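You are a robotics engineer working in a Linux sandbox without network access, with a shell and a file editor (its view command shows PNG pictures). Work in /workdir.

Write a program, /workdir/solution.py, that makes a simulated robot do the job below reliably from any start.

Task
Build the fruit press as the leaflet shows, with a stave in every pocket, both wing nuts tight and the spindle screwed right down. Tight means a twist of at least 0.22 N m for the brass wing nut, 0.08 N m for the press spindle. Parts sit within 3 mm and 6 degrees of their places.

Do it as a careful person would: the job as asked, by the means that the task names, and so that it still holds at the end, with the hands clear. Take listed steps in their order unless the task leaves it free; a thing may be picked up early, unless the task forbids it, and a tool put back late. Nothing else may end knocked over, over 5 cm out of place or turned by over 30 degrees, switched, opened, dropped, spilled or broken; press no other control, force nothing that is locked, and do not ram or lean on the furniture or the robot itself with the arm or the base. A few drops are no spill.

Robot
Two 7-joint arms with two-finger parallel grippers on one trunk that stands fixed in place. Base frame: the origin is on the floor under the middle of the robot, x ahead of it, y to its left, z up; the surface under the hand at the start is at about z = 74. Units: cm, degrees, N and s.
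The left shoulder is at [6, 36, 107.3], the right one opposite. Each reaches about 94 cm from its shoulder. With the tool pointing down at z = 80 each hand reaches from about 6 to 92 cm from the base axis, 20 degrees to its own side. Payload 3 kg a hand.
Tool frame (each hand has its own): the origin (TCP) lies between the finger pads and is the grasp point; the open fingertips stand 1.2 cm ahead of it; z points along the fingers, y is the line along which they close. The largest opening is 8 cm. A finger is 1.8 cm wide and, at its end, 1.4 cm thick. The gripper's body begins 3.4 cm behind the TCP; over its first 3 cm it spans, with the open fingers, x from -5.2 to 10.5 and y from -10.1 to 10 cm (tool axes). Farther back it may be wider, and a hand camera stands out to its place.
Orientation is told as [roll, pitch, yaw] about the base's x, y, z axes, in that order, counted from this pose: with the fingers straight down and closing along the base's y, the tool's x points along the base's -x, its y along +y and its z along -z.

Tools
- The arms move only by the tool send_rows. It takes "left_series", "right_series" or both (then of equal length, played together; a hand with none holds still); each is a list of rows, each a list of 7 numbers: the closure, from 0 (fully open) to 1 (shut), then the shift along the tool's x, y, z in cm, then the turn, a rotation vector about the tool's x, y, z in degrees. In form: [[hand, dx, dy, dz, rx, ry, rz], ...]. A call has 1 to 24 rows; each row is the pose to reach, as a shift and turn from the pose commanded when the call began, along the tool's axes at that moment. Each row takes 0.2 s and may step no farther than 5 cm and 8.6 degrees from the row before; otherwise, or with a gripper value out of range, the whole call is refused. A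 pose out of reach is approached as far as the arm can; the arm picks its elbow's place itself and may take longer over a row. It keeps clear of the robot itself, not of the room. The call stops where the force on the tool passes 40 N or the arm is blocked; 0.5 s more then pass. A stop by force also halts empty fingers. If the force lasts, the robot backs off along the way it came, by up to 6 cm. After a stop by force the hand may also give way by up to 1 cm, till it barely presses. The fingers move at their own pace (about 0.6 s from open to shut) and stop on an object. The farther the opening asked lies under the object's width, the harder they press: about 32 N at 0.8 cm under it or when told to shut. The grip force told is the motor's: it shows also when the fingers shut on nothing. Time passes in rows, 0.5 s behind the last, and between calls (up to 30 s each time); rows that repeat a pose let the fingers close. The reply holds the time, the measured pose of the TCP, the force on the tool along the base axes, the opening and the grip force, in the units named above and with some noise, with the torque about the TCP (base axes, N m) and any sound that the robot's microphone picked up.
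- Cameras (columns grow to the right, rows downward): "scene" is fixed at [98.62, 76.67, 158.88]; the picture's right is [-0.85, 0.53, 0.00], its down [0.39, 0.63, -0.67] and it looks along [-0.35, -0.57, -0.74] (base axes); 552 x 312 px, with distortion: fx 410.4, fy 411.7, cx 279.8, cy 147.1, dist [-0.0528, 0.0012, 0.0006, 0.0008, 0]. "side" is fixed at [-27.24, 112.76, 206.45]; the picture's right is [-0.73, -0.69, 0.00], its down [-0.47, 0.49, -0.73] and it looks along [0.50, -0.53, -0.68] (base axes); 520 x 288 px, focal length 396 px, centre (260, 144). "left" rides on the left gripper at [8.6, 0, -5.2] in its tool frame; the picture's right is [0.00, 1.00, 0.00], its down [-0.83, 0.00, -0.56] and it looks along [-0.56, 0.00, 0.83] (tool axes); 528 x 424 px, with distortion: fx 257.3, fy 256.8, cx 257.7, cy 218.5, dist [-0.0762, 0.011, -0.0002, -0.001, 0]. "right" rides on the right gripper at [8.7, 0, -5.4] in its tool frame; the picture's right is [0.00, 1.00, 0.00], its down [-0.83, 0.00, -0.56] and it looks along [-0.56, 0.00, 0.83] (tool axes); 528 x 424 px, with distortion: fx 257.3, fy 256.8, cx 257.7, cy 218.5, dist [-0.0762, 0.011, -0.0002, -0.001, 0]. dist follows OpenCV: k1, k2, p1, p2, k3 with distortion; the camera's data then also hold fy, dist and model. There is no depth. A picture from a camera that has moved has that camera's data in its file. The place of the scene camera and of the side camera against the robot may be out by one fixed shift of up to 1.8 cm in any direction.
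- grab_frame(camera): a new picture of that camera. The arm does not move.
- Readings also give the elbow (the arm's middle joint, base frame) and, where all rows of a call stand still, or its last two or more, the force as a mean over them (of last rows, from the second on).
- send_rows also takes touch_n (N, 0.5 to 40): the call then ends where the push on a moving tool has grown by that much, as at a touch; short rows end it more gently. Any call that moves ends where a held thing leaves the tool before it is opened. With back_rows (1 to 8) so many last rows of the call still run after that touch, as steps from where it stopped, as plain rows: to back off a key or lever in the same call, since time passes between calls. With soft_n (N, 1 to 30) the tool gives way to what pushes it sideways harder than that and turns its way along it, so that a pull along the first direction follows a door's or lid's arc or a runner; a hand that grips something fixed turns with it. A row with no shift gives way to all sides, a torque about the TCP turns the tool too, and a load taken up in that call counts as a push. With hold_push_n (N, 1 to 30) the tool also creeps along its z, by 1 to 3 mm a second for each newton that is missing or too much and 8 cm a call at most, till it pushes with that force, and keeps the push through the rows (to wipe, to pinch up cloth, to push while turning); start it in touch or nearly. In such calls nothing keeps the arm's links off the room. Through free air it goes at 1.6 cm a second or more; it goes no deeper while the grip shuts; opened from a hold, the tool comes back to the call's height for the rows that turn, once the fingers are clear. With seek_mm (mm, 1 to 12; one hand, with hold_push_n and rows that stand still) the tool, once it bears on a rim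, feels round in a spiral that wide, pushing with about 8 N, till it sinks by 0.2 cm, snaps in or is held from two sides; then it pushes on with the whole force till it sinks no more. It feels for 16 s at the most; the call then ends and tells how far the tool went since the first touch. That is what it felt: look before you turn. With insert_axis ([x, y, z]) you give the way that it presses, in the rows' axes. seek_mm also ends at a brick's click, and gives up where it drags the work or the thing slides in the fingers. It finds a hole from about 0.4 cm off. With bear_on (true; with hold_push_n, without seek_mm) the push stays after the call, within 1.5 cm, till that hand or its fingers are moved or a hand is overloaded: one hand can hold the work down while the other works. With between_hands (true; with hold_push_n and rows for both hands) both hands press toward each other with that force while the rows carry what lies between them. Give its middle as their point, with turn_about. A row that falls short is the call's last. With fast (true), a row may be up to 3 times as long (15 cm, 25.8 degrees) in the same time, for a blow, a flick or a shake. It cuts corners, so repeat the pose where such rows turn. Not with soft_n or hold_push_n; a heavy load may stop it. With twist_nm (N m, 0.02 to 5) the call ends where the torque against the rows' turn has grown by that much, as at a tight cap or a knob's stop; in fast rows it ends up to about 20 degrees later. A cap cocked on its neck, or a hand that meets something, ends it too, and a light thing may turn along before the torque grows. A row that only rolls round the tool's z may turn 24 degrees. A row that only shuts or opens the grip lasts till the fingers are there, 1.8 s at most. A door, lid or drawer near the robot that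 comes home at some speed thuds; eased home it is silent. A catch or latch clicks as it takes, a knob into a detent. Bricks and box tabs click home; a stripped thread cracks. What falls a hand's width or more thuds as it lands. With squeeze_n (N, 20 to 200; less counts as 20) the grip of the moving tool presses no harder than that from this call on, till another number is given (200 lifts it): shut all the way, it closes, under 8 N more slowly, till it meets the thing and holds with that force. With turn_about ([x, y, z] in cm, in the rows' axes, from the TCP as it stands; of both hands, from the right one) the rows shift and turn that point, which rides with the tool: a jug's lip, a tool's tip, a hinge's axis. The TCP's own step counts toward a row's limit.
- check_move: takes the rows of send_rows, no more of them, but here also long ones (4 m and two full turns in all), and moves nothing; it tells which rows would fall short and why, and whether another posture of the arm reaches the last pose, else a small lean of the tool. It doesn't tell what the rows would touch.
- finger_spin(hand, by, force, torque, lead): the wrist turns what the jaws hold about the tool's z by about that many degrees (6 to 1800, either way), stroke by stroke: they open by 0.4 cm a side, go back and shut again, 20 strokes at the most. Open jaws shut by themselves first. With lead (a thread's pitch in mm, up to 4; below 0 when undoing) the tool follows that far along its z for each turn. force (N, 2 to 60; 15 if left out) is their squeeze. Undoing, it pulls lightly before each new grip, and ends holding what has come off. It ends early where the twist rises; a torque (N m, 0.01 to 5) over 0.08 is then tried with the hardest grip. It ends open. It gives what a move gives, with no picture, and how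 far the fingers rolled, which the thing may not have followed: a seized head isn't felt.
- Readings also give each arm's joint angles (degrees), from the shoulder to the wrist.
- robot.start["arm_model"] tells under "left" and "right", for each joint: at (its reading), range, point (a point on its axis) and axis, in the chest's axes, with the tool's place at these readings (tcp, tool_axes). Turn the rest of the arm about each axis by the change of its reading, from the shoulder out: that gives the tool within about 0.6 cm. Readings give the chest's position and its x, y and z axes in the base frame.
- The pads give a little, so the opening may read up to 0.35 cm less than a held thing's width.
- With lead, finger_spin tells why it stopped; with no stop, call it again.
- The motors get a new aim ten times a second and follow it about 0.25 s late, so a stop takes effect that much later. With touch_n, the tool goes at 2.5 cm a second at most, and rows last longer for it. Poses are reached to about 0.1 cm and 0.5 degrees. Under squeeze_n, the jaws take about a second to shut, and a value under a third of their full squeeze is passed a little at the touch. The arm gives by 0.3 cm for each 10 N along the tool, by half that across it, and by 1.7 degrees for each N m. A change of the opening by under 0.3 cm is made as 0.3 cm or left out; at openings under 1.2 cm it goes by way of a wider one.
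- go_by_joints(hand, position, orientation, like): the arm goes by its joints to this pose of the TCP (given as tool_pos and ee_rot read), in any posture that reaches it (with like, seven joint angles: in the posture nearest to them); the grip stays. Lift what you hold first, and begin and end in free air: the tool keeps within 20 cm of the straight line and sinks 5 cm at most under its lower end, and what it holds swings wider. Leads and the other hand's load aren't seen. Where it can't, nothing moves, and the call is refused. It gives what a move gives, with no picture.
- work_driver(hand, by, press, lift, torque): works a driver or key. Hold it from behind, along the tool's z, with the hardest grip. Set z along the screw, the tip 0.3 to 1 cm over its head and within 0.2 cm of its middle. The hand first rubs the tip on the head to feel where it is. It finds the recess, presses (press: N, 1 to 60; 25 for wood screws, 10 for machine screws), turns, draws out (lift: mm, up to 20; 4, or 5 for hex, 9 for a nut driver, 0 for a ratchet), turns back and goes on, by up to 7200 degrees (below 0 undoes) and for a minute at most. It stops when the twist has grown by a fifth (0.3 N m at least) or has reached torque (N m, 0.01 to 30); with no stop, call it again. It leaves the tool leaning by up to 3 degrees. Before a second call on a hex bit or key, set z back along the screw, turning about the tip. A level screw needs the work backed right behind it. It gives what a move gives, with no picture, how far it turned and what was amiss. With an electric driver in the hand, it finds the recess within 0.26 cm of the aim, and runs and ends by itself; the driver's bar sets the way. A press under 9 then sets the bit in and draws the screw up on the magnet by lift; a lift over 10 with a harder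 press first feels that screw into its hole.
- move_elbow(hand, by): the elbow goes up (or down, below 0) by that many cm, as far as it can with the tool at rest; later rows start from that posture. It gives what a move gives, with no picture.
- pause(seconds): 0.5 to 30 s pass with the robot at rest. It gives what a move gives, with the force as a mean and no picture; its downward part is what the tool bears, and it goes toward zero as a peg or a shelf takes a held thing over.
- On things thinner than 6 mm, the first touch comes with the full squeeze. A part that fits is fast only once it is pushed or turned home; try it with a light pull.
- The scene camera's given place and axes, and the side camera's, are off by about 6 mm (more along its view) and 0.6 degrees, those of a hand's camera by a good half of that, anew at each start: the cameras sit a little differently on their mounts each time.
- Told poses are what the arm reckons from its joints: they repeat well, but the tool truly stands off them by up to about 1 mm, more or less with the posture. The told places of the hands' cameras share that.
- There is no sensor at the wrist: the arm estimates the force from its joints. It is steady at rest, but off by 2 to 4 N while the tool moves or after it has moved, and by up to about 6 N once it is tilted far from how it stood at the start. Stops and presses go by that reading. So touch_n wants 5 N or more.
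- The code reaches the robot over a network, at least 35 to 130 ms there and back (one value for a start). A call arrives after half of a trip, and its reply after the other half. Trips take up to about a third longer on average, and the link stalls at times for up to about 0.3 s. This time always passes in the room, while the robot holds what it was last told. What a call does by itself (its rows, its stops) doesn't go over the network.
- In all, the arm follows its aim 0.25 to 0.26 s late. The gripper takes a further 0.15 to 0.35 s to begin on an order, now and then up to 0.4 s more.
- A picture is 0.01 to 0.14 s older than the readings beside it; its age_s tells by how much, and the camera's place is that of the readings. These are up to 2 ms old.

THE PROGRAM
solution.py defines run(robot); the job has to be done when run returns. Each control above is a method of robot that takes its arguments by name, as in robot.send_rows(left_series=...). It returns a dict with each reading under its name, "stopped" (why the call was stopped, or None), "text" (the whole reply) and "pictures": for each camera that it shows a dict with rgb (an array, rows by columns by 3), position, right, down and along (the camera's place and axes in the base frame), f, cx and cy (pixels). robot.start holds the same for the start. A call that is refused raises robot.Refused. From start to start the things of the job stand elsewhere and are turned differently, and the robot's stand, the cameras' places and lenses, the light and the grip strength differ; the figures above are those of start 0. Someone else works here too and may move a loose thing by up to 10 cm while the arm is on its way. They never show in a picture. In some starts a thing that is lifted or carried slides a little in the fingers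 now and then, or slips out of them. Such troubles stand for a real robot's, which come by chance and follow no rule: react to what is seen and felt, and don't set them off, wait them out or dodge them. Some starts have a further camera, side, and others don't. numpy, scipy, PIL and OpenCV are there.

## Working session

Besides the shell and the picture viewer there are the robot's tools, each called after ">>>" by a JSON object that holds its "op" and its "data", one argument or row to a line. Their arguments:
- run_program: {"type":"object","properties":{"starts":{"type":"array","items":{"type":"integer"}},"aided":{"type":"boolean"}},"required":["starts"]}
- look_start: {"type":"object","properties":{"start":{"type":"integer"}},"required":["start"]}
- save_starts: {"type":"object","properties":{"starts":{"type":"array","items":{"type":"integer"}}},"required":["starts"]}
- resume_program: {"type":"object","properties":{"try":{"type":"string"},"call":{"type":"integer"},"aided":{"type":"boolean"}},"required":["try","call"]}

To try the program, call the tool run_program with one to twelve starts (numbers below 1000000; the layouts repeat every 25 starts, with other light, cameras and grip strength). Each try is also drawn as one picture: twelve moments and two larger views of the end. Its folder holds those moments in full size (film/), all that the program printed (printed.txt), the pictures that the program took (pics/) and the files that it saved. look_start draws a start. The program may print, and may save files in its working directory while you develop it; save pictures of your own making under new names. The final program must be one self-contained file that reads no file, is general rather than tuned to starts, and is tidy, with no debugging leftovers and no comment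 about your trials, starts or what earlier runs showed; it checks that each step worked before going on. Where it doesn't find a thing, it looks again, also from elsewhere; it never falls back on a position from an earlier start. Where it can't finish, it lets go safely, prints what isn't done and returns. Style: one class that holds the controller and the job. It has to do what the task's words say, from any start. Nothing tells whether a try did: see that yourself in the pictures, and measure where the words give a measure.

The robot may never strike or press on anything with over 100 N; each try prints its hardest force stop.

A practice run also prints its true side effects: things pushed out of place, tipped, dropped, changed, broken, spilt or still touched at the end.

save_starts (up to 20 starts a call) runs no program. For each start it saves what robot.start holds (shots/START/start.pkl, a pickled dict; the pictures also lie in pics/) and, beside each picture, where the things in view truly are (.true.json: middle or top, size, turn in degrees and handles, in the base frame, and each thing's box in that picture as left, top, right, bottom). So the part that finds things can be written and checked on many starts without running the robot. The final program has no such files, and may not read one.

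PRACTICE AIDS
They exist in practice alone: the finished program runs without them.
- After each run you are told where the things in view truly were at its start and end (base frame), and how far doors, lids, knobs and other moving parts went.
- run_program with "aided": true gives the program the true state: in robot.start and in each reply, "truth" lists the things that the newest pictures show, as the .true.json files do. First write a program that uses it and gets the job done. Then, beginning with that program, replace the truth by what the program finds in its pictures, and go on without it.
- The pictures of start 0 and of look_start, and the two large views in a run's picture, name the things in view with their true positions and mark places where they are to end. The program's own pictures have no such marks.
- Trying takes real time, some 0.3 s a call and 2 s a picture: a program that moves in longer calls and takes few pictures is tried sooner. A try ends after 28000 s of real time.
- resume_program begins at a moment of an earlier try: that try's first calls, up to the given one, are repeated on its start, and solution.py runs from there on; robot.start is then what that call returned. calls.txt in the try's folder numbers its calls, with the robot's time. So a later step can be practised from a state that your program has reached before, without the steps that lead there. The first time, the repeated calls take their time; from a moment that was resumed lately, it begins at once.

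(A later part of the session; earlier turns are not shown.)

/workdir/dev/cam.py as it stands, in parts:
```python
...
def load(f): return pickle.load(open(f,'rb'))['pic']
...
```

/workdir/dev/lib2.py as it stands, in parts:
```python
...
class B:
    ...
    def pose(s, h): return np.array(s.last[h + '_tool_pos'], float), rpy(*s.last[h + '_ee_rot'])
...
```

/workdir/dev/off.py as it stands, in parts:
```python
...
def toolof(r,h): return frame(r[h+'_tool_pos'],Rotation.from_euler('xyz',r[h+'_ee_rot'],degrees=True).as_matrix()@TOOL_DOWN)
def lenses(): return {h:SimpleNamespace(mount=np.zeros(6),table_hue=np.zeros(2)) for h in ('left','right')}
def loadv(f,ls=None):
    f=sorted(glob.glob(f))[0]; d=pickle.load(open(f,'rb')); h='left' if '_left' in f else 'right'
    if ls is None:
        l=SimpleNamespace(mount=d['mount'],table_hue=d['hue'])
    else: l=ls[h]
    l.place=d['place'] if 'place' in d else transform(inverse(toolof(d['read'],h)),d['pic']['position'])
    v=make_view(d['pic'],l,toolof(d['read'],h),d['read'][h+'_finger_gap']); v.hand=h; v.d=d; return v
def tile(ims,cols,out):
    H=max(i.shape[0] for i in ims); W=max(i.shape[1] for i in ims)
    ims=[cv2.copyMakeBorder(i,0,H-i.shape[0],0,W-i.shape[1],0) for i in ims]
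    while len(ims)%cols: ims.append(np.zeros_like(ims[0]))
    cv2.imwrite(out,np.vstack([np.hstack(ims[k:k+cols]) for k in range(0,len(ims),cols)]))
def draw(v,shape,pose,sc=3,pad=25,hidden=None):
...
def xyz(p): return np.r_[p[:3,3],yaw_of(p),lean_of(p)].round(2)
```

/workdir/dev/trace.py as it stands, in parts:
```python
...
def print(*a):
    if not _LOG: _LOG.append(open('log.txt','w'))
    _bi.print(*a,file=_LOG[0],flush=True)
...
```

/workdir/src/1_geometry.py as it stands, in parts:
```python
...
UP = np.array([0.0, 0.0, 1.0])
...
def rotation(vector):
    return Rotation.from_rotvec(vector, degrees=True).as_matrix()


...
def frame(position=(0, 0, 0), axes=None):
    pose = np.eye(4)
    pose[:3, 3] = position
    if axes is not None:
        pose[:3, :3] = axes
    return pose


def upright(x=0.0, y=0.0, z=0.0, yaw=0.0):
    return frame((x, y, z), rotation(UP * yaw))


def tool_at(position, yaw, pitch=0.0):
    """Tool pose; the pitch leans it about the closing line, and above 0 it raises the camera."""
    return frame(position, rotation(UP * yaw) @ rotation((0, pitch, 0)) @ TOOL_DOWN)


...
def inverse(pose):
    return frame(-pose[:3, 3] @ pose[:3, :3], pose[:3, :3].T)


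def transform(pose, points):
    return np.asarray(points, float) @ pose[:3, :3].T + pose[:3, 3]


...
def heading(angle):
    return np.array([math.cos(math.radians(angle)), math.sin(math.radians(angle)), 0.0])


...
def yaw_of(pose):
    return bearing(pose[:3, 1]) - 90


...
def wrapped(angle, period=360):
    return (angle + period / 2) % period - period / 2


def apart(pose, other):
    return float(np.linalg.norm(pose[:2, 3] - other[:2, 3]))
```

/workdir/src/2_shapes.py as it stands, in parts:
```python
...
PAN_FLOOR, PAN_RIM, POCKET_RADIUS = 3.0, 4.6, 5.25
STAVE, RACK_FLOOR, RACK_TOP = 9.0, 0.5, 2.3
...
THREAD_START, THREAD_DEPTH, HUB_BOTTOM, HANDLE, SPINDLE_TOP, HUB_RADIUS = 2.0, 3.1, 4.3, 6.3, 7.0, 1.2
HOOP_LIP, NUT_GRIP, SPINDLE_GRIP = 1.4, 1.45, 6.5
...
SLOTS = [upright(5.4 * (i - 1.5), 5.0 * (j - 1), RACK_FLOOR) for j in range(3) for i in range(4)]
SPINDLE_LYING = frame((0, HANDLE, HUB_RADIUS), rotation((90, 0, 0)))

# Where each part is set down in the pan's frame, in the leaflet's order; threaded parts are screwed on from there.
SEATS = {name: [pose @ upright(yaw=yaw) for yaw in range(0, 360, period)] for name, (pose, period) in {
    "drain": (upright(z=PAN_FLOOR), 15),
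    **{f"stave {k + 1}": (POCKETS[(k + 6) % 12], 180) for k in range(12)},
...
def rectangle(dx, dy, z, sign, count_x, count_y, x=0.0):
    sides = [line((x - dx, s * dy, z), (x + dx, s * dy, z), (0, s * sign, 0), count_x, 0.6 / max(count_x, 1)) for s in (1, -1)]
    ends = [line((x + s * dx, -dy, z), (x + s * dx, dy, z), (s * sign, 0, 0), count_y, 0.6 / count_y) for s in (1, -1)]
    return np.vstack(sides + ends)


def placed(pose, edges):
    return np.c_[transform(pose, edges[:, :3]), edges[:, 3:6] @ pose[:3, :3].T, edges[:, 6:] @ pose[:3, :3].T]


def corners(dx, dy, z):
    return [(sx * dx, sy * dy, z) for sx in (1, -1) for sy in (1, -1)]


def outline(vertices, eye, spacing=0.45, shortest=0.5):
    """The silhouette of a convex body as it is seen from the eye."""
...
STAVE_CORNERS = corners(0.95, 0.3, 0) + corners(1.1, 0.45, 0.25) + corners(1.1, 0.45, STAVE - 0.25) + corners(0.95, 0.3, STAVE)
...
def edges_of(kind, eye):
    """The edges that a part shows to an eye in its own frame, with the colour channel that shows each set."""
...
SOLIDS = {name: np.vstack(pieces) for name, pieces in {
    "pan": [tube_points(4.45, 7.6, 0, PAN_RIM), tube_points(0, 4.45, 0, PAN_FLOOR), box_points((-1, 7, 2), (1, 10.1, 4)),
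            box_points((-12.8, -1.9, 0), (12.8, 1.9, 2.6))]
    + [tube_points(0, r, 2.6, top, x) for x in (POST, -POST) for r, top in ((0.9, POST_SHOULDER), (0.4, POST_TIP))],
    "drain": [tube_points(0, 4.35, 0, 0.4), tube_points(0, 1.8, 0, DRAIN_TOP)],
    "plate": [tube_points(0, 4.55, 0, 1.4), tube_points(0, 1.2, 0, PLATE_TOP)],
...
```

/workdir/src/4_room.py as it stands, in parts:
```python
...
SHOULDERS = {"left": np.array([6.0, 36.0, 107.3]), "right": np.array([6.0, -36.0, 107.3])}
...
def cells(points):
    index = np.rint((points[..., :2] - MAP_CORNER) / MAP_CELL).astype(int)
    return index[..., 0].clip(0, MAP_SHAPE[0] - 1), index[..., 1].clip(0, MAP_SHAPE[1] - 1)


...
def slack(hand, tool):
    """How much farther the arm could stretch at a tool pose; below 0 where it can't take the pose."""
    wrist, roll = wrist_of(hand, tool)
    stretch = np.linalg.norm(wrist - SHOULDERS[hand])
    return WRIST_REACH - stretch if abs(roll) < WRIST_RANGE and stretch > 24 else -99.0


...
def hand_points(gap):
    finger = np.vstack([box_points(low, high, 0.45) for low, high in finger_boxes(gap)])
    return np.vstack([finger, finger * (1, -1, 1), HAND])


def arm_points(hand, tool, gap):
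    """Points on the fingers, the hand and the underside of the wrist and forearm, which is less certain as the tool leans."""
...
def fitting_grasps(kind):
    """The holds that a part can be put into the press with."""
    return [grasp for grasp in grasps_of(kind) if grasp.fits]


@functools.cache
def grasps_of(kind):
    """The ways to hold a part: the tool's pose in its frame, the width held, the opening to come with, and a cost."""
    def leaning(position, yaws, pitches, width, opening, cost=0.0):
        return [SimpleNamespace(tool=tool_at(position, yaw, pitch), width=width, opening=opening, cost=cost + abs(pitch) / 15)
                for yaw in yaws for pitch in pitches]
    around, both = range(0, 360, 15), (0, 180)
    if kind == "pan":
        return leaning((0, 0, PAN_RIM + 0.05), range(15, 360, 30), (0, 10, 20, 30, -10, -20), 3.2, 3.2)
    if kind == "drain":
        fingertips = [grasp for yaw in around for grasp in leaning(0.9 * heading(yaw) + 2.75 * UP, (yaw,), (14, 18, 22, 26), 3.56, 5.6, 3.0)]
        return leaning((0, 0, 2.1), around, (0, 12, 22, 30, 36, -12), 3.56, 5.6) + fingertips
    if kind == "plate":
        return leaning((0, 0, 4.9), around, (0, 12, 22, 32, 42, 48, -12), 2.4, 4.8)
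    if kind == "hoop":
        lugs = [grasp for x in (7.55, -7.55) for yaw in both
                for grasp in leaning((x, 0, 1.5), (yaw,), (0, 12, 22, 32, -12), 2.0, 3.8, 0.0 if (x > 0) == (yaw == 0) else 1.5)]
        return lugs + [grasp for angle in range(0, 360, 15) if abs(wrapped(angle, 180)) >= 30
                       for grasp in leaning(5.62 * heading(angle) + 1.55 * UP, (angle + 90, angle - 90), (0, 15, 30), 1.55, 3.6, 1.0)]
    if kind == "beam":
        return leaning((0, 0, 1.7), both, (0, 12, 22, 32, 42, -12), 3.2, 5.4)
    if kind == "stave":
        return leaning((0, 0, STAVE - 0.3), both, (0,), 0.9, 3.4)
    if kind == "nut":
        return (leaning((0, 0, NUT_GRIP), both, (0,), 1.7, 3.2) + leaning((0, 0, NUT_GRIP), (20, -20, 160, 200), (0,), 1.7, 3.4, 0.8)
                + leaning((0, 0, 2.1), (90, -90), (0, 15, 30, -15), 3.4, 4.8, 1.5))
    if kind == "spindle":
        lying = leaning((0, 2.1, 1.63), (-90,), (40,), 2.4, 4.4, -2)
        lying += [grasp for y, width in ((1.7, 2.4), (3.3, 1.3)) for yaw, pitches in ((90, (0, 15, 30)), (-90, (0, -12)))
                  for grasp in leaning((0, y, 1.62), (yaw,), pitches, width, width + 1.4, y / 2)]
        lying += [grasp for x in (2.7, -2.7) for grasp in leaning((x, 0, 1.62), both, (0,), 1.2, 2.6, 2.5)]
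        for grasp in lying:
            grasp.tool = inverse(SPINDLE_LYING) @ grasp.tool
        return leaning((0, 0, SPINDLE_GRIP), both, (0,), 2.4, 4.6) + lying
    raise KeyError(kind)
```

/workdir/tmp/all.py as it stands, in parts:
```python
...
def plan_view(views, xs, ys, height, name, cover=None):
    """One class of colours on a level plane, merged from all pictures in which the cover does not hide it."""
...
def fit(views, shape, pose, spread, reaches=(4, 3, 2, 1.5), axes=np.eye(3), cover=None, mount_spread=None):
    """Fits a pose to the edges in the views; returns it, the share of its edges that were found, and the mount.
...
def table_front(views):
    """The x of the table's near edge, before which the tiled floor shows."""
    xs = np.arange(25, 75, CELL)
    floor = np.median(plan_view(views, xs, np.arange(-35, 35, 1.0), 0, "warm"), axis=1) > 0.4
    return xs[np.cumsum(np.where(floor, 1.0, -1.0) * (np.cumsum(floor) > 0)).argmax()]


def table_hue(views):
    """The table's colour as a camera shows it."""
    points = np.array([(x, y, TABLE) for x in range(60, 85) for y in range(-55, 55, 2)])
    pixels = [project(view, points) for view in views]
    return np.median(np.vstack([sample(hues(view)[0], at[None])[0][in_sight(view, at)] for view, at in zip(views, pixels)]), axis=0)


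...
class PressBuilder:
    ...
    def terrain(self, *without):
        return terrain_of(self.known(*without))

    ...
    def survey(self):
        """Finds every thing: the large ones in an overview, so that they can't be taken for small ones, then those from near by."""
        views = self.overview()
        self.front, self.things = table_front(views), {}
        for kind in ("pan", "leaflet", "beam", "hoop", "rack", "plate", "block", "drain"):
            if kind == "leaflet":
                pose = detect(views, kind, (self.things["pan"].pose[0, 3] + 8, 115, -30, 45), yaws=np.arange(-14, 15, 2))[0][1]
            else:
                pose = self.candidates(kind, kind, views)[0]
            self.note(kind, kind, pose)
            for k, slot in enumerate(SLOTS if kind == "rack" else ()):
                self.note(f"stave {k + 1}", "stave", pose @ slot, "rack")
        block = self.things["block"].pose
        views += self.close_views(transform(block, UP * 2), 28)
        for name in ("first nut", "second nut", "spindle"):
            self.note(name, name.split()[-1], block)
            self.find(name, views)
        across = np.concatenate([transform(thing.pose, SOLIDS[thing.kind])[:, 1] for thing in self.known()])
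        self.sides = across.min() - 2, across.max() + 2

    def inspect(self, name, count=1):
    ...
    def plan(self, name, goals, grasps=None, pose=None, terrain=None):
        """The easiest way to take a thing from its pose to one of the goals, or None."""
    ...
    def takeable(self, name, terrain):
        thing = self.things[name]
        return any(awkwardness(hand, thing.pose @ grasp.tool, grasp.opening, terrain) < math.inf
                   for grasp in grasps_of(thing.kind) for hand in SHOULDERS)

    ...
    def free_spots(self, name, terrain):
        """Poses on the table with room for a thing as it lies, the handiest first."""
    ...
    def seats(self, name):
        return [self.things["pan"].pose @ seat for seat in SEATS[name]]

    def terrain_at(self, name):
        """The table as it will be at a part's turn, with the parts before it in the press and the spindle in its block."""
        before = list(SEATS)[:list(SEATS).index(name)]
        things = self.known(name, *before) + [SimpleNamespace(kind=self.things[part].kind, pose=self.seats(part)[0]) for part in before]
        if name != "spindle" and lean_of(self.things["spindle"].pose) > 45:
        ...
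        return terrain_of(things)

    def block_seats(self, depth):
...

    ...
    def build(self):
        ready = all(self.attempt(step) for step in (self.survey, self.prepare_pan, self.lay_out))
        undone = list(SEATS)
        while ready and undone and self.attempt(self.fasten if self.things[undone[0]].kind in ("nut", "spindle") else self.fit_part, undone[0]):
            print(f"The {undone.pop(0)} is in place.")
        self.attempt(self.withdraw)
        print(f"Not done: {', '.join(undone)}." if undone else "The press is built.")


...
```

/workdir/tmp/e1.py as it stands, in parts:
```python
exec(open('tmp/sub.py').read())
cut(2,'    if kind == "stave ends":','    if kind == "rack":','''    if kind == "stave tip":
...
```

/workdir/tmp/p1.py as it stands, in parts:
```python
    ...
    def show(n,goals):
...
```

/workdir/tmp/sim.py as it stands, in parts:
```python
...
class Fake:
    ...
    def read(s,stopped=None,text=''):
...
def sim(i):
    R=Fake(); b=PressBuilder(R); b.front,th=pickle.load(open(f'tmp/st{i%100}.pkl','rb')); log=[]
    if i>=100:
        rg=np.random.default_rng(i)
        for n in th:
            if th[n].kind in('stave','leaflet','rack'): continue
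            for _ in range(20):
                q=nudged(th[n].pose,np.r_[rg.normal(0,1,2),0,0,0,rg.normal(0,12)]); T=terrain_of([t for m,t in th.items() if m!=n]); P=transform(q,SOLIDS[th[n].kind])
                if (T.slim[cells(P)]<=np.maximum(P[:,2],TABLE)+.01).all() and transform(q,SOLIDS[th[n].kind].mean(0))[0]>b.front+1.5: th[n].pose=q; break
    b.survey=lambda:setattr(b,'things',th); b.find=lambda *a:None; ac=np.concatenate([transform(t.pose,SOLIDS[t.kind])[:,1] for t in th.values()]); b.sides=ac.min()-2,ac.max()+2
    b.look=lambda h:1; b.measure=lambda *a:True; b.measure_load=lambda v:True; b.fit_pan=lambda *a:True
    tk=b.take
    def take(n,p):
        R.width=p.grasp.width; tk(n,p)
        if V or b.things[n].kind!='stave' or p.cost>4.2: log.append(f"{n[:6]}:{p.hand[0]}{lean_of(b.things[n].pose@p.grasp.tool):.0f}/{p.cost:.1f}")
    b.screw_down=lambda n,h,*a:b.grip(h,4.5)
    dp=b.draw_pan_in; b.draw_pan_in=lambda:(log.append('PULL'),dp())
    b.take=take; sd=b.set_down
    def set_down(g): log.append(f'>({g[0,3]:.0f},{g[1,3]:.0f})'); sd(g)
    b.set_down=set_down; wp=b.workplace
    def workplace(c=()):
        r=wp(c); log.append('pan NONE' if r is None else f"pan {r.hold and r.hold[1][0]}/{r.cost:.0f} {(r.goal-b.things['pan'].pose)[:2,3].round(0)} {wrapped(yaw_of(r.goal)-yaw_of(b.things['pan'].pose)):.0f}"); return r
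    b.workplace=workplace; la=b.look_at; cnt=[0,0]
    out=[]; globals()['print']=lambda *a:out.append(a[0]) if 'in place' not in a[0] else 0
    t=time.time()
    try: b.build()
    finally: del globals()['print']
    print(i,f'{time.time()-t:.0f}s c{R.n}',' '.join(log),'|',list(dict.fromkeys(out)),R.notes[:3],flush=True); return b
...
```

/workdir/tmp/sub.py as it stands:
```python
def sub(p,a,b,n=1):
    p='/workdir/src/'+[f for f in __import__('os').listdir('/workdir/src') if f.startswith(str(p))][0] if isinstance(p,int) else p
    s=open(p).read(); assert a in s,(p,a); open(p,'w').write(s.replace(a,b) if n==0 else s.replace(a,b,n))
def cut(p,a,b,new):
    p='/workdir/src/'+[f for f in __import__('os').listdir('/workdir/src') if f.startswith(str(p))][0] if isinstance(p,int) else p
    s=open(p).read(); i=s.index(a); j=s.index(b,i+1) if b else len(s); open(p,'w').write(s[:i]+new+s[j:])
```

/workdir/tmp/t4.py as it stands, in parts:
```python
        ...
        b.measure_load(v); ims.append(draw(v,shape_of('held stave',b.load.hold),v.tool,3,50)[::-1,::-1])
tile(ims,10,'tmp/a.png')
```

```bash
cd /workdir; python3 - <<'EOF'
exec(open('tmp/sub.py').read())
cut(4,'def grasps_of(kind):',None,'''def grasps_of(kind):
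    """The ways to hold a part: the tool's pose in its frame, the width held, the opening to come with, a cost, and whether the
    part can be put into the press with it. A threaded part is put in with the tool along its axis, for the wrist to turn it."""
    def leaning(position, yaws, pitches, width, opening, cost=0.0, fits=True, lying=np.eye(4)):
        return [SimpleNamespace(tool=inverse(lying) @ tool_at(position, yaw, pitch), width=width, opening=opening,
                                cost=cost + abs(pitch) / 15, fits=fits) for yaw in yaws for pitch in pitches]
    around, both = range(0, 360, 15), (0, 180)
    if kind == "pan":
        return leaning((0, 0, PAN_RIM + 0.05), range(15, 360, 30), (0, 10, 20, 30, -10, -20), 3.2, 3.2)
    if kind == "drain":
        fingertips = [grasp for yaw in around for grasp in leaning(0.9 * heading(yaw) + 2.75 * UP, (yaw,), (14, 18, 22, 26), 3.56, 5.6, 3, False)]
        return leaning((0, 0, 2.1), around, (0, 12, 22, 30, 36, -12), 3.56, 5.6) + fingertips
    if kind == "plate":
        return leaning((0, 0, 4.9), around, (0, 12, 22, 32, 42, 48, -12), 2.4, 4.8)
    if kind == "hoop":
        lugs = [grasp for x in (7.55, -7.55) for yaw in both
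                for grasp in leaning((x, 0, 1.5), (yaw,), (0, 12, 22, 32, -12), 2.0, 3.8, 0.0 if (x > 0) == (yaw == 0) else 1.5)]
        return lugs + [grasp for angle in around if abs(wrapped(angle, 180)) >= 30
                       for grasp in leaning(5.62 * heading(angle) + 1.55 * UP, (angle + 90, angle - 90), (0, 15, 30), 1.55, 3.6, 1.0, False)]
    if kind == "beam":
        return leaning((0, 0, 1.7), both, (0, 12, 22, 32, 42, -12), 3.2, 5.4)
    if kind == "stave":
        grasps = leaning((0, 0, STAVE - 0.3), both, (0,), 0.9, 3.4)
        for lying, width in STAVE_LYING:
            for x, pitch in ((-3.0, 40), (-3.2, 55), (-3.5, 70), (-3.8, 88), (-3, 20), (-3, 0), (0, 0), (0, -12), (0, 25)):
                for higher in (0, 0.25):
                    height = 0.14 + higher + heading(pitch) @ (1.2, 0.9, 0)
                    grasps += leaning((-x, 0, height), (0,), (pitch,), width, width + 1.5, 4 * higher - pitch / 15, False, lying)
        return grasps
    if kind == "nut":
        return (leaning((0, 0, NUT_GRIP), both, (0,), 1.7, 3.2) + leaning((0, 0, NUT_GRIP), (20, -20, 160, 200), (0,), 1.7, 3.4, 0.8)
                + leaning((0, 0, 2.1), (90, -90), (0,), 3.4, 4.8, 1.5) + leaning((0, 0, 2.1), (90, -90), (15, 30, -15), 3.4, 4.8, 1.5, False))
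    if kind == "spindle":
        grasps = leaning((0, 0, SPINDLE_GRIP), both, (0,), 2.4, 4.6) + leaning((0, 2.1, 1.63), (-90,), (40,), 2.4, 4.4, -2, False, SPINDLE_LYING)
        for y, width in ((1.7, 2.4), (3.3, 1.3)):
            for yaw, pitches in ((90, (0, 15, 30)), (-90, (0, -12))):
                grasps += leaning((0, y, 1.62), (yaw,), pitches, width, width + 1.4, y / 2, False, SPINDLE_LYING)
        return grasps + [grasp for x in (2.7, -2.7) for grasp in leaning((x, 0, 1.62), both, (0,), 1.2, 2.6, 2.5, False, SPINDLE_LYING)]
    raise KeyError(kind)


''')
sub(4,'(-x, 0, height)','(x, 0, height)')
sub(4,'((-3.0, 40), (-3.2, 55), (-3.5, 70), (-3.8, 88), (-3, 20), (-3, 0), (0, 0), (0, -12), (0, 25))','((3.4, 40), (3.5, 55), (3.7, 70), (3.9, 88), (3, 20), (3, 0), (0, 0), (0, -12), (0, 25))')
sub(1,'''SPINDLE_LYING = frame((0, HANDLE, HUB_RADIUS), rotation((90, 0, 0)))
''','''SPINDLE_LYING = frame((0, HANDLE, HUB_RADIUS), rotation((90, 0, 0)))
# The eight ways in which a stave lies along x with its middle over the origin, and how wide it is then.
STAVE_LYING = [(frame(UP * half, rotation((0, end, 0)) @ rotation(UP * (roll + turn))) @ upright(z=-STAVE / 2), width)
               for roll, half, width in ((90, 0.45, 2.2), (0, 1.1, 0.9)) for turn in (0, 180) for end in (90, -90)]
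''')
EOF
(python3 tmp/sim.py $(seq 1 12) > tmp/s1.txt & python3 tmp/sim.py $(seq 13 20) 22 23 24 > tmp/s2.txt; wait); cat tmp/s1.txt tmp/s2.txt | sed -e 's/The press is built./OK/' -e 's/Not done.*//' -e 's/hoop:.*|/|/' -e 's/pan None[^ ]* \[0. 0.\] 0//' | cut -c1-200
```

```text
Traceback (most recent call last):
  File "<stdin>", line 46, in <module>
  File "<string>", line 3, in sub
AssertionError: ('/workdir/src/1_geometry.py', 'SPINDLE_LYING = frame((0, HANDLE, HUB_RADIUS), rotation((90, 0, 0)))\n')
Traceback (most recent call last):
  File "/workdir/tmp/sim.py", line 52, in <module>
    for i in [int(a) for a in sys.argv[1:] if a[0]!='-']: b=sim(i)
                                                            ~~~^^^
  File "/workdir/tmp/sim.py", line 48, in sim
    try: b.build()
         ~~~~~~~^^
  File "/workdir/tmp/all.py", line 1461, in build
    while ready and undone and self.attempt(self.fasten if self.things[undone[0]].kind in ("nut", "spindle") else self.fit_part, undone[0]):
                               ~~~~~~~~~~~~^^^^^^^^^^^^^^^^^^^^^^^^^^^^^^^^^^^^^^^^^^^^^^^^^^^^^^^^^^^^^^^^^^^^^^^^^^^^^^^^^^^^^^^^^^^^^^^^
  File "/workdir/tmp/all.py", line 1447, in attempt
    step(*arguments)
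    ~~~~^^^^^^^^^^^^
  File "/workdir/tmp/all.py", line 1372, in fit_part
    seat = inverse(pan.pose) @ self.fetch(name, self.seats(name), fitting_grasps(kind))
                                                                  ~~~~~~~~~~~~~~^^^^^^
  File "/workdir/tmp/all.py", line 662, in fitting_grasps
    return [grasp for grasp in grasps_of(kind) if grasp.fits]
                               ~~~~~~~~~^^^^^^
  File "/workdir/tmp/all.py", line 689, in grasps_of
    for lying, width in STAVE_LYING:
                        ^^^^^^^^^^^
NameError: name 'STAVE_LYING' is not defined
Traceback (most recent call last):
  File "/workdir/tmp/sim.py", line 52, in <module>
    for i in [int(a) for a in sys.argv[1:] if a[0]!='-']: b=sim(i)
                                                            ~~~^^^
  File "/workdir/tmp/sim.py", line 48, in sim
    try: b.build()
         ~~~~~~~^^
  File "/workdir/tmp/all.py", line 1461, in build
    while ready and undone and self.attempt(self.fasten if self.things[undone[0]].kind in ("nut", "spindle") else self.fit_part, undone[0]):
                               ~~~~~~~~~~~~^^^^^^^^^^^^^^^^^^^^^^^^^^^^^^^^^^^^^^^^^^^^^^^^^^^^^^^^^^^^^^^^^^^^^^^^^^^^^^^^^^^^^^^^^^^^^^^^
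  File "/workdir/tmp/all.py", line 1447, in attempt
    step(*arguments)
    ~~~~^^^^^^^^^^^^
  File "/workdir/tmp/all.py", line 1372, in fit_part
    seat = inverse(pan.pose) @ self.fetch(name, self.seats(name), fitting_grasps(kind))
                                                                  ~~~~~~~~~~~~~~^^^^^^
  File "/workdir/tmp/all.py", line 662, in fitting_grasps
    return [grasp for grasp in grasps_of(kind) if grasp.fits]
                               ~~~~~~~~~^^^^^^
  File "/workdir/tmp/all.py", line 689, in grasps_of
    for lying, width in STAVE_LYING:
                        ^^^^^^^^^^^
NameError: name 'STAVE_LYING' is not defined
```

```bash
cd /workdir; python3 - <<'EOF'
exec(open('tmp/sub.py').read())
sub(2,'''SPINDLE_LYING = frame((0, HANDLE, HUB_RADIUS), rotation((90, 0, 0)))
''','''SPINDLE_LYING = frame((0, HANDLE, HUB_RADIUS), rotation((90, 0, 0)))
# The eight ways in which a stave lies along x with its middle over the origin, and how wide it is then.
STAVE_LYING = [(frame(UP * half, rotation((0, end, 0)) @ rotation(UP * (roll + turn))) @ upright(z=-STAVE / 2), width)
               for roll, half, width in ((90, 0.45, 2.2), (0, 1.1, 0.9)) for turn in (0, 180) for end in (90, -90)]
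''')
EOF
(python3 tmp/sim.py $(seq 1 12) > tmp/s1.txt & python3 tmp/sim.py $(seq 13 20) 22 23 24 > tmp/s2.txt; wait); cat tmp/s1.txt tmp/s2.txt | sed -e 's/The press is built./OK/' -e 's/Not done.*//' -e 's/hoop:.*|/|/' -e 's/pan None[^ ]* \[0. 0.\] 0//' | cut -c1-200
```

```text
1 10s c338 pan NONE pan l/14 [-10.  -4.] -45 spindl:r0/3.6 >(64,-28)  first :r0/1.5 >(72,-16) spindl:r40/0.7 drain:l0/2.0 | ['OK'] []
2 11s c329 pan l/8 [-12.  -4.] 30  first :r0/1.6 >(67,-25) spindl:r0/2.7 >(51,-49) spindl:r40/0.7 drain:l0/1.8 | ['OK'] []
3 7s c314  first :r0/2.9 >(62,-40) spindl:r0/3.2 >(51,-53) spindl:r40/1.0 drain:l0/1.8 | ['OK'] []
4 8s c323 pan l/6 [-8.  0.] 15  first :r0/1.3 >(63,-37) spindl:r0/2.5 >(56,-45) spindl:r40/0.8 drain:l0/1.8 | ['OK'] []
5 6s c301  spindl:r0/0.9 >(40,-39) spindl:r40/0.7 drain:l0/1.8 | ['OK'] []
6 11s c315 pan l/8 [-8.  4.] -60  drain:l36/5.0 >(59,-14) drain:r0/2.0 | ['OK'] []
7 7s c316 pan l/7 [-6. -2.] -45  spindl:r0/1.7 >(54,-31) spindl:r40/0.7 drain:l0/1.8 | ['OK'] []
8 7s c314 pan l/20 [-14.  -4.] -45  spindl:r0/4.5 >(66,-46) spindl:r40/1.1 drain:l0/2.1 | ['OK'] []
9 6s c315  first :r0/1.7 >(62,-37) spindl:r0/3.5 >(55,-14) spindl:r40/0.8 drain:l0/1.8 | ['OK'] []
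10 8s c341 PULL pan l/8 [-10.   2.] 45  second:r0/1.9 >(60,-37) spindl:r0/2.5 >(72,-38) spindl:r40/0.7 drain:l0/2.3 | ['OK'] []
11 10s c347 pan l/22 [-12.  -6.] -60 pan l/22 [-12.  -6.] -60  first :r0/0.0 >(65,-23) spindl:l0/4.0 >(65,66) spindl:l40/1.6 drain:l26/6.3 >(72,60) drain:l0/1.8 | ['OK'] []
12 8s c331 pan l/19 [-6. -4.] 30  first :r0/1.5 >(73,-23) spindl:r0/3.2 >(62,-34) spindl:r40/0.7 drain:l22/4.1 | ['OK'] []
13 12s c335 pan l/5 [-4. -2.] 15  spindl:r0/2.6 >(71,-34) spindl:r40/1.1 drain:r18/6.0 >(70,-26) drain:r0/1.8 | ['OK'] []
14 11s c343 PULL pan l/21 [-16.   4.] 45 pan l/9 [-14.  -2.] 45 spindl:r0/0.9 >(58,-45)  spindl:r40/0.7 drain:l0/2.2 | ['OK'] []
15 8s c313 pan l/6 [-4. -4.] -30  spindl:r0/3.0 >(67,-39) spindl:r40/0.8 drain:l0/1.7 | ['OK'] []
16 7s c287  drain:l22/6.3 >(54,13) drain:l0/1.8 | ['OK'] []
17 7s c326 pan l/12 [-8. -2.] -45  second:r0/1.6 >(51,-25) spindl:r0/3.2 >(84,-21) spindl:r40/2.2 drain:l0/2.2 | ['OK'] []
18 10s c320 pan l/6 [-4.  0.] 0  spindl:r12/1.7 >(56,-61) spindl:r40/0.7 drain:l12/2.9 | ['OK'] []
19 7s c311 pan l/9 [-12.  -6.] -45  spindl:r0/3.4 >(66,-37) spindl:r40/0.7 drain:l0/1.8 | ['OK'] []
20 9s c340 pan l/7 [-2. -2.] 60  second:r0/0.6 >(73,-27) spindl:r40/2.4 drain:l26/7.2 >(84,39) drain:l0/2.4 | ['OK'] []
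22 7s c317 pan l/12 [-6. -4.] -60  spindl:r0/3.5 >(72,-25) spindl:r40/1.4 drain:l12/2.8 | ['OK'] []
23 7s c313 pan r/7 [-2.  0.] 0  spindl:r0/2.5 >(54,-9) spindl:r40/0.8 drain:l0/1.8 | ['OK'] []
24 5s c39 pan l/6 [-10.  -2.] 0  | ["Trouble: the spindle can't be reached.", '
```

```bash
cd /workdir; cat > tmp/t6.py <<'EOF'
__name__='x'; exec(open('tmp/sim.py').read())
b=sim(24)
for n,t in b.things.items():
    if t.kind!='stave': print(n,xyz(t.pose))
print(b.front,b.sides)
T=b.terrain('spindle'); later=b.terrain_at('spindle')
print('takeable',b.takeable('spindle',T))
goals=[g for g,rest in zip(b.block_seats(2.0),b.block_seats(HUB_BOTTOM)) if b.plan("spindle", b.seats("spindle"), fitting_grasps("spindle"), rest, later)]
print(len(goals),[round(yaw_of(g)) for g in goals])
g40=grasps_of('spindle')[2]
for g in b.block_seats(2.0):
  for h in SHOULDERS:
    tool=g@g40.tool; P=arm_points(h,tool,3.1); c=P[:,2]-T.slim[cells(P)]
    if slack(h,tool)>0: print(h,round(yaw_of(g)),round(slack(h,tool)),c.min().round(1),P[c.argmin()].round(0),c.argmin()>len(hand_points(3.1)))
EOF
python3 tmp/t6.py | cut -c1-200
```

```text
24 5s c39 pan l/6 [-10.  -2.] 0 pan None/0 [0. 0.] 0 | ["Trouble: the spindle can't be reached.", 'Not done: drain, stave 1, stave 2, stave 3, stave 4, stave 5, stave 6, stave 7, stave 8, stave 9, sta
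pan [ 66.25   3.    74.   -60.     0.  ]
leaflet [98.5 15.  74.   6.   0. ]
beam [  73.75  -38.     74.   -204.      0.  ]
hoop [ 86. -21.  74.   0.   0.]
rack [  63.5   35.    74.  -264.     0. ]
plate [82.25 48.   74.    0.    0.  ]
block [ 62.5  -17.25  74.     0.     0.  ]
drain [79.   33.75 74.    0.    0.  ]
first nut [  72.    -23.75   74.   -255.      0.  ]
second nut [ 57.   -37.25  74.    52.5    0.  ]
spindle [ 61.59 -10.12  75.2  -75.    90.  ]
52.5 (np.float64(-46.545880770675666), np.float64(54.55))
takeable True
24 [0, 15, 30, 45, 60, 75, 90, -255, -240, -225, -210, -195, -180, -165, -150, -135, -120, -105, -90, -75, -60, -45, -30, -15]
left 0 10 -5.0 [71. -7. 84.] False
left 15 12 0.7 [ 64. -17.  80.] False
left 30 12 0.5 [52.  4. 74.] True
right 30 20 0.7 [ 64. -16.  80.] False
left 45 12 0.7 [ 64. -16.  80.] False
right 45 24 0.7 [ 64. -16.  80.] False
left 60 12 -0.9 [41. -5. 73.] False
right 60 27 0.7 [ 63. -16.  80.] False
left 75 12 0.7 [ 63. -16.  80.] False
right 75 29 0.7 [ 63. -16.  80.] False
left 90 10 0.7 [ 62. -16.  80.] False
right 90 29 -0.4 [ 38. -24.  74.] True
left -255 8 0.7 [ 62. -16.  80.] False
right -255 29 -2.5 [ 38. -28.  71.] True
left -240 4 0.7 [ 62. -16.  80.] False
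right -240 29 -1.6 [ 38. -25.  72.] False
left -225 0 0.7 [ 61. -16.  80.] False
right -225 29 0.7 [ 61. -16.  80.] False
right -210 28 0.7 [ 61. -17.  80.] False
right -195 25 0.7 [ 61. -17.  80.] False
right -180 22 0.7 [ 61. -17.  80.] False
right -165 18 0.7 [ 61. -18.  80.] False
right -150 14 0.7 [ 61. -18.  80.] False
right -135 10 -0.5 [ 71. -23.  76.] False
right -120 6 -0.5 [ 72. -22.  76.] False
right -105 4 -0.5 [ 72. -22.  76.] False
right -90 2 -5.3 [72. -7. 84.] False
right -75 1 -4.5 [71. -7. 85.] False
right -60 1 -3.0 [71. -7. 86.] False
left -30 3 -11.3 [71. -7. 78.] False
left -15 7 -3.5 [72. -7. 86.] False
```

```bash
cd /workdir; cat > tmp/t6.py <<'EOF'
__name__='x'; exec(open('tmp/sim.py').read())
b=sim(24)
T=b.terrain('spindle'); sp=b.things['spindle'].pose
for k,g in enumerate(grasps_of('spindle')):
  for h in SHOULDERS:
    tool=sp@g.tool; P=arm_points(h,tool,g.opening); c=P[:,2]-T.slim[cells(P)]
    if slack(h,tool)>0 and c.min()>-1: print(k,h,xyz(tool),round(slack(h,tool)),c.min().round(2),P[c.argmin()].round(0),c.argmin()>len(hand_points(3.1)))
S=b.free_spots('spindle',T); print(len(S),[xyz(s)[:2].round(0).tolist() for s in S[:800:64]])
print(sum(bool(b.plan('spindle',[s],terrain=T)) for s in S[:200]),sum(bool(b.plan('spindle',b.block_seats(2.0),None,s,T)) for s in S[:200]))
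EOF
python3 tmp/t6.py | tail -n +2 | cut -c1-250
```

```text
15 left [ 54.8   -9.14  75.62 -75.     0.  ] 13 0.42 [ 56. -10.  74.] False
15 right [ 54.8   -9.14  75.62 -75.     0.  ] 23 0.42 [ 56. -10.  74.] False
16 right [  54.8    -9.14   75.62 -255.      0.  ] 23 0.42 [53. -9. 74.] False
24 [[80.0, 20.0]]
14 0
```

```bash
cd /workdir; cat > tmp/t7.py <<'EOF'
exec(open('dev/off.py').read())
ims=[]
for i in range(1,25):
    d='006' if i<13 else '007'; ls=lenses()
    try: V=[loadv(f'runs/{d}_start{i}/v00{k}*.pkl',ls) for k in (1,2,3,4)]
    except Exception as e: print(i,e); continue
    for h in ls: ls[h].table_hue=table_hue([v for v in V if v.hand==h])
    fr=table_front(V); ys=np.arange(-95,95,.5); xs=np.arange(fr+2,95,1.)
    P=plan_view(V,xs,ys,0,'warm'); fl=np.median(P,axis=0)>0.4
    r=ys[(ys<-30)&fl]; l=ys[(ys>30)&fl]
    st=pickle.load(open(f'tmp/st{i}.pkl','rb'))[1] if i!=21 else None
    ac=np.concatenate([transform(t.pose,SOLIDS[t.kind])[:,1] for t in st.values()]) if st else np.zeros(1)
    print(i,fr,r.max() if len(r) else None,l.min() if len(l) else None,(l.min()-r.max()) if len(r) and len(l) else None,ac.min().round(),ac.max().round(),end=' | ')
EOF
python3 tmp/t7.py
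```

```text
1 52.25 -55.5 85.5 141.0 -40.0 66.0 | 2 48.0 -60.5 48.5 109.0 -49.0 54.0 | 3 42.75 -74.5 65.0 139.5 -64.0 47.0 | 4 43.25 -70.5 70.0 140.5 -57.0 49.0 | 5 33.0 -73.5 None None -58.0 50.0 | 6 52.75 -71.0 70.0 141.0 -60.0 54.0 | 7 47.75 -55.0 None None -42.0 68.0 | 8 52.5 -60.0 41.5 101.5 -50.0 49.0 | 9 42.75 -71.0 69.5 140.5 -53.0 44.0 | 10 52.75 -65.5 47.0 112.5 -48.0 54.0 | 11 57.75 -60.5 81.0 141.5 -50.0 65.0 | 12 53.0 -60.5 46.5 107.0 -35.0 57.0 | 13 47.75 -70.5 71.0 141.5 -57.0 48.0 | 14 53.0 -64.5 43.0 107.5 -52.0 51.0 | 15 48.25 -65.0 41.5 106.5 -50.0 48.0 | 16 48.0 -75.5 30.5 106.0 -62.0 38.0 | 17 47.5 -60.0 44.0 104.0 -37.0 52.0 | 18 52.5 -75.5 32.0 107.5 -62.0 41.0 | 19 48.0 -70.0 69.0 139.0 -48.0 49.0 | 20 53.25 -65.5 30.5 96.0 -55.0 47.0 | 21 53.0 -75.5 30.5 106.0 0.0 0.0 | 22 47.5 -61.0 36.5 97.5 -48.0 55.0 | 23 43.25 -70.0 31.0 101.0 -55.0 48.0 | 24 52.5 -65.5 74.0 139.5 -45.0 53.0 | 
```

```bash
cd /workdir; python3 - <<'EOF'
exec(open('tmp/sub.py').read())
sub(3,'def table_hue(views):','''def table_side(views, front, start):
    """The y of the table's side that lies outward of the start, less a margin; the start if that side doesn't show."""
    ys = start + np.sign(start) * np.arange(0, 30, 0.5)
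    floor = np.median(plan_view(views, np.arange(front + 2, 95), ys, 0, "warm"), axis=0) > 0.4
    return ys[max(0, floor.argmax() - 6)]


def table_hue(views):''')
sub(6,'''        self.sides = across.min() - 2, across.max() + 2
''','''        self.sides = [table_side(views[:4], self.front, start) for start in (across.min() - 2, across.max() + 2)]
''')
EOF
cat > tmp/t7.py <<'EOF'
exec(open('dev/off.py').read())
out={}
for i in range(1,25):
    if i==21: continue
    d='006' if i<13 else '007'; ls=lenses()
    V=[loadv(f'runs/{d}_start{i}/v00{k}*.pkl',ls) for k in (1,2,3,4)]
    for h in ls: ls[h].table_hue=table_hue([v for v in V if v.hand==h])
    fr=table_front(V); st=pickle.load(open(f'tmp/st{i}.pkl','rb'))[1]
    ac=np.concatenate([transform(t.pose,SOLIDS[t.kind])[:,1] for t in st.values()])
    out[i]=[table_side(V,fr,s) for s in (ac.min()-2,ac.max()+2)]; print(i,np.round(out[i]),end=' ')
pickle.dump(out,open('tmp/sides.pkl','wb'))
EOF
python3 tmp/t7.py; sed -i "s/b.sides=ac.min()-2,ac.max()+2/b.sides=pickle.load(open('tmp\/sides.pkl','rb'))[i%100]/" tmp/sim.py; echo; (python3 tmp/sim.py 24 101 106 120 > tmp/s1.txt & python3 tmp/sim.py 108 110 111 > tmp/s2.txt; wait); cat tmp/s1.txt tmp/s2.txt | sed -e 's/The press is built./OK/' -e 's/Not done.*//' -e 's/pan None[^ ]* \[0. 0.\] 0//' | cut -c1-300
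```

```text
1 [-52.  82.] 2 [-57.  77.] 3 [-72.  62.] 4 [-68.  67.] 5 [-70.  52.] 6 [-68.  67.] 7 [-52.  70.] 8 [-57.  77.] 9 [-68.  66.] 10 [-62.  72.] 11 [-58.  78.] 12 [-58.  77.] 13 [-68.  68.] 14 [-61.  72.] 15 [-62.  72.] 16 [-73.  62.] 17 [-57.  78.] 18 [-72.  62.] 19 [-67.  66.] 20 [-63.  72.] 22 [-58.  77.] 23 [-67.  67.] 24 [-62.  71.] 
24 8s c312 pan l/6 [-10.  -2.] 0  spindl:r0/3.4 >(61,-56) spindl:r40/0.8 drain:l0/2.0 hoop:r0/2.2 plate:l0/2.2 beam:r0/0.1 first :r0/1.5 second:r0/2.4 spindl:r0/0.1 | ['OK'] []
101 14s c39 pan l/22 [-10.   2.] -45 pan l/12 [-10.  -4.] -45 pan l/22 [-10.   2.] -45 pan l/12 [-10.  -4.] -45 pan l/22 [-10.   2.] -45 pan l/12 [-10.  -4.] -45 pan l/22 [-10.   2.] -45 pan l/12 [-10.  -4.] -45 pan l/22 [-10.   2.] -45 pan l/12 [-10.  -4.] -45 pan l/22 [-10.   2.] -45 pan l/12 [-10
106 4s c40 pan l/9 [-8.  2.] -60  | ["Trouble: the drain can't be reached.", '
120 5s c74 pan l/7 [-2. -2.] 60  second:r0/0.6 >(73,-29) spindl:r0/2.5 >(61,-26) spindl:r40/0.9 | ["Trouble: the drain can't be reached.", '
108 13s c14 pan l/26 [-18.  -4.] -75 pan l/12 [-18.  -8.] -75 pan l/26 [-18.  -4.] -75 pan l/12 [-18.  -8.] -75 pan l/26 [-18.  -4.] -75 pan l/12 [-18.  -8.] -75 pan l/26 [-18.  -4.] -75 pan l/12 [-18.  -8.] -75 pan l/26 [-18.  -4.] -75 pan l/12 [-18.  -8.] -75 pan l/26 [-18.  -4.] -75 pan l/12 [-18
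110 8s c274 PULL pan l/8 [-12.   0.] 30  drain:l0/2.2 hoop:r0/2.4 plate:l12/1.5 >(71,62) plate:l0/1.8 beam:r0/0.0 first :r0/3.4 | ["Trouble: the second nut can't be reached.", '
111 9s c238 pan l/27 [-12.  -4.] -60 pan l/27 [-12.  -4.] -60  first :r0/0.6 >(69,-24) spindl:l40/3.6 drain:l26/6.6 >(68,63) drain:l0/1.8 | ["Trouble: the hoop can't be reached.", '
```

```bash
cd /workdir; cat > tmp/t8.py <<'EOF'
exec(open('dev/off.py').read())
ims=[]
for f in ['runs/034_start1/v073*','runs/034_start4/v066*']:
    v=loadv(f); d=v.d; rack=d['things']['rack'].pose
    sh=lambda eye:edges_of('rack',eye)+[(np.vstack([placed(s,rectangle(1.2,0.55,RACK_TOP-RACK_FLOOR,-1,3,2)) for s in SLOTS]),'R')]
    ims.append(draw(v,sh,rack,2,20)[::-1,::-1])
tile(ims,2,'tmp/a.png')
EOF
python3 tmp/t8.py
```

```text
(no output)
```

View /workdir/tmp/a.png

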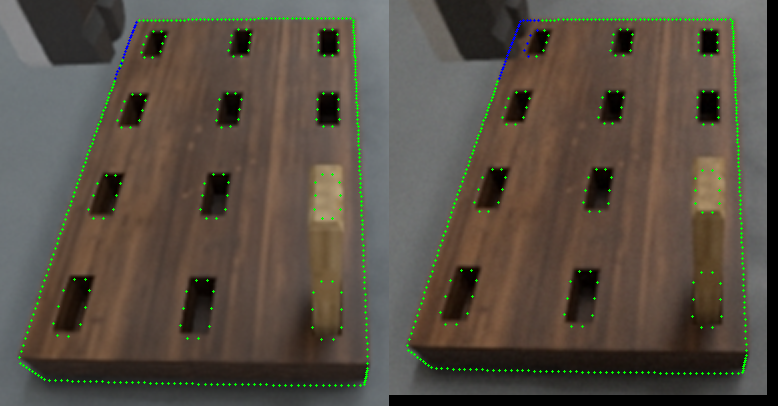

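```bash
cd /workdir; cat > tmp/t8.py <<'EOF'
exec(open('dev/off.py').read())
from scipy.optimize import minimize
V=[]
for f in sorted(glob.glob('runs/034_start*/v*.pkl')):
    d=pickle.load(open(f,'rb'))
    if d['load'] or 'rack' not in d['things'] or not d.get('truth'): continue
    st=[t for t in d['things'].values() if t.carrier=='rack']; h='left' if '_left' in f else 'right'; T=toolof(d['read'],h)
    if not 1<=len(st)<=12 or abs(T[2,3]-89.7)>.3 or apart(T,st[0].pose)>.3: continue
    tr=[t for t in d['truth'] if 'stave' in t['name'] and np.hypot(*(np.array(t['centre'][:2])-st[0].pose[:2,3]))<1.2]
    if tr: V.append((f,loadv(f),st,np.array(tr[0]['centre'][:2])))
print(len(V))
def shape_for(v,st,hx,hy,ox,oy,use=(1,1,1)):
    rack=v.d['things']['rack'].pose; slots=[inverse(rack)@s.pose for s in st]; empty=[s for s in SLOTS if all(apart(s,q)>1 for q in slots)]
    def sh(eye):
        o=[]
        if use[0]: o+=[(outline(corners(ox,oy,0)+corners(ox,oy,RACK_TOP),eye,0.25),'dark')]
        if use[1] and empty: o+=[(np.vstack([placed(s,rectangle(hx,hy,RACK_TOP-RACK_FLOOR,-1,5,3)) for s in empty]),'R')]
        if use[2]:
            for s in slots:
                e=placed(s,outline(STAVE_CORNERS,transform(inverse(s),eye))); o.append((e[e[:,2]>RACK_TOP+.5],'yellow'))
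        return o
    return rack,sh,slots
def ev(hx,hy,ox,oy,use,sel=lambda n:True):
    R=[]
    for f,v,st,tr in V:
        if not sel(len(st)): continue
        rack,sh,slots=shape_for(v,st,hx,hy,ox,oy,use); cover=np.vstack([transform(s.pose,SOLIDS['stave']) for s in st])
        p,s,_=fit([v],sh,rack,(1,1,0,0,0,8),(12,8,5,3,2,1.5),cover=cover); q=p@slots[0]
        R.append(np.r_[s,(np.r_[q[:2,3]-tr,0]@v.tool[:3,:3])[:2],len(st)])
    return np.array(R)
few=lambda n:n<=3
for hx,hy in ((1.2,.55),(1.15,.5),(1.25,.6),(1.2,.5),(1.25,.55)): R=ev(hx,hy,0,0,(0,1,0),few); print('slots',hx,hy,R.mean(0),R.std(0)[1:3])
for ox,oy in ((10.35,6.47),(10.25,6.47),(10.15,6.47),(10.45,6.47),(10.35,6.35),(10.35,6.55)): R=ev(0,0,ox,oy,(1,0,0),few); print('outline',ox,oy,R.mean(0),R.std(0)[1:3])
for use in ((1,0,1),(1,1,1),(0,1,1)):
    R=ev(1.2,.55,10.35,6.47,use); print(use,R.mean(0),R.std(0)[1:3],abs(R).max(0)[1:3],R[:,0].min())
EOF
python3 tmp/t8.py
```

```text
113
slots 1.2 0.55 [ 0.974  0.082 -0.041  2.   ] [0.058 0.063]
slots 1.15 0.5 [ 0.912  0.099 -0.04   2.   ] [0.06  0.066]
slots 1.25 0.6 [ 0.699  0.095 -0.034  2.   ] [0.06  0.065]
slots 1.2 0.5 [ 0.952  0.083 -0.039  2.   ] [0.058 0.066]
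slots 1.25 0.55 [ 0.898  0.086 -0.042  2.   ] [0.057 0.063]
outline 10.35 6.47 [ 0.671  0.102 -0.074  2.   ] [0.144 0.077]
outline 10.25 6.47 [ 0.683  0.111 -0.075  2.   ] [0.209 0.077]
outline 10.15 6.47 [ 0.627  0.144 -0.075  2.   ] [0.278 0.079]
outline 10.45 6.47 [ 0.68   0.129 -0.078  2.   ] [0.145 0.075]
outline 10.35 6.35 [ 0.618  0.123 -0.15   2.   ] [0.132 0.127]
outline 10.35 6.55 [ 0.797  0.129 -0.02   2.   ] [0.132 0.062]
(1, 0, 1) [0.705 0.049 0.015 6.69 ] [0.088 0.055] [0.465 0.127] 0.5372340425531915
(1, 1, 1) [0.729 0.044 0.006 6.69 ] [0.064 0.055] [0.268 0.142] 0.5586034912718204
(0, 1, 1) [0.934 0.027 0.004 6.69 ] [0.061 0.053] [0.27  0.144] 0.7421052631578947
```

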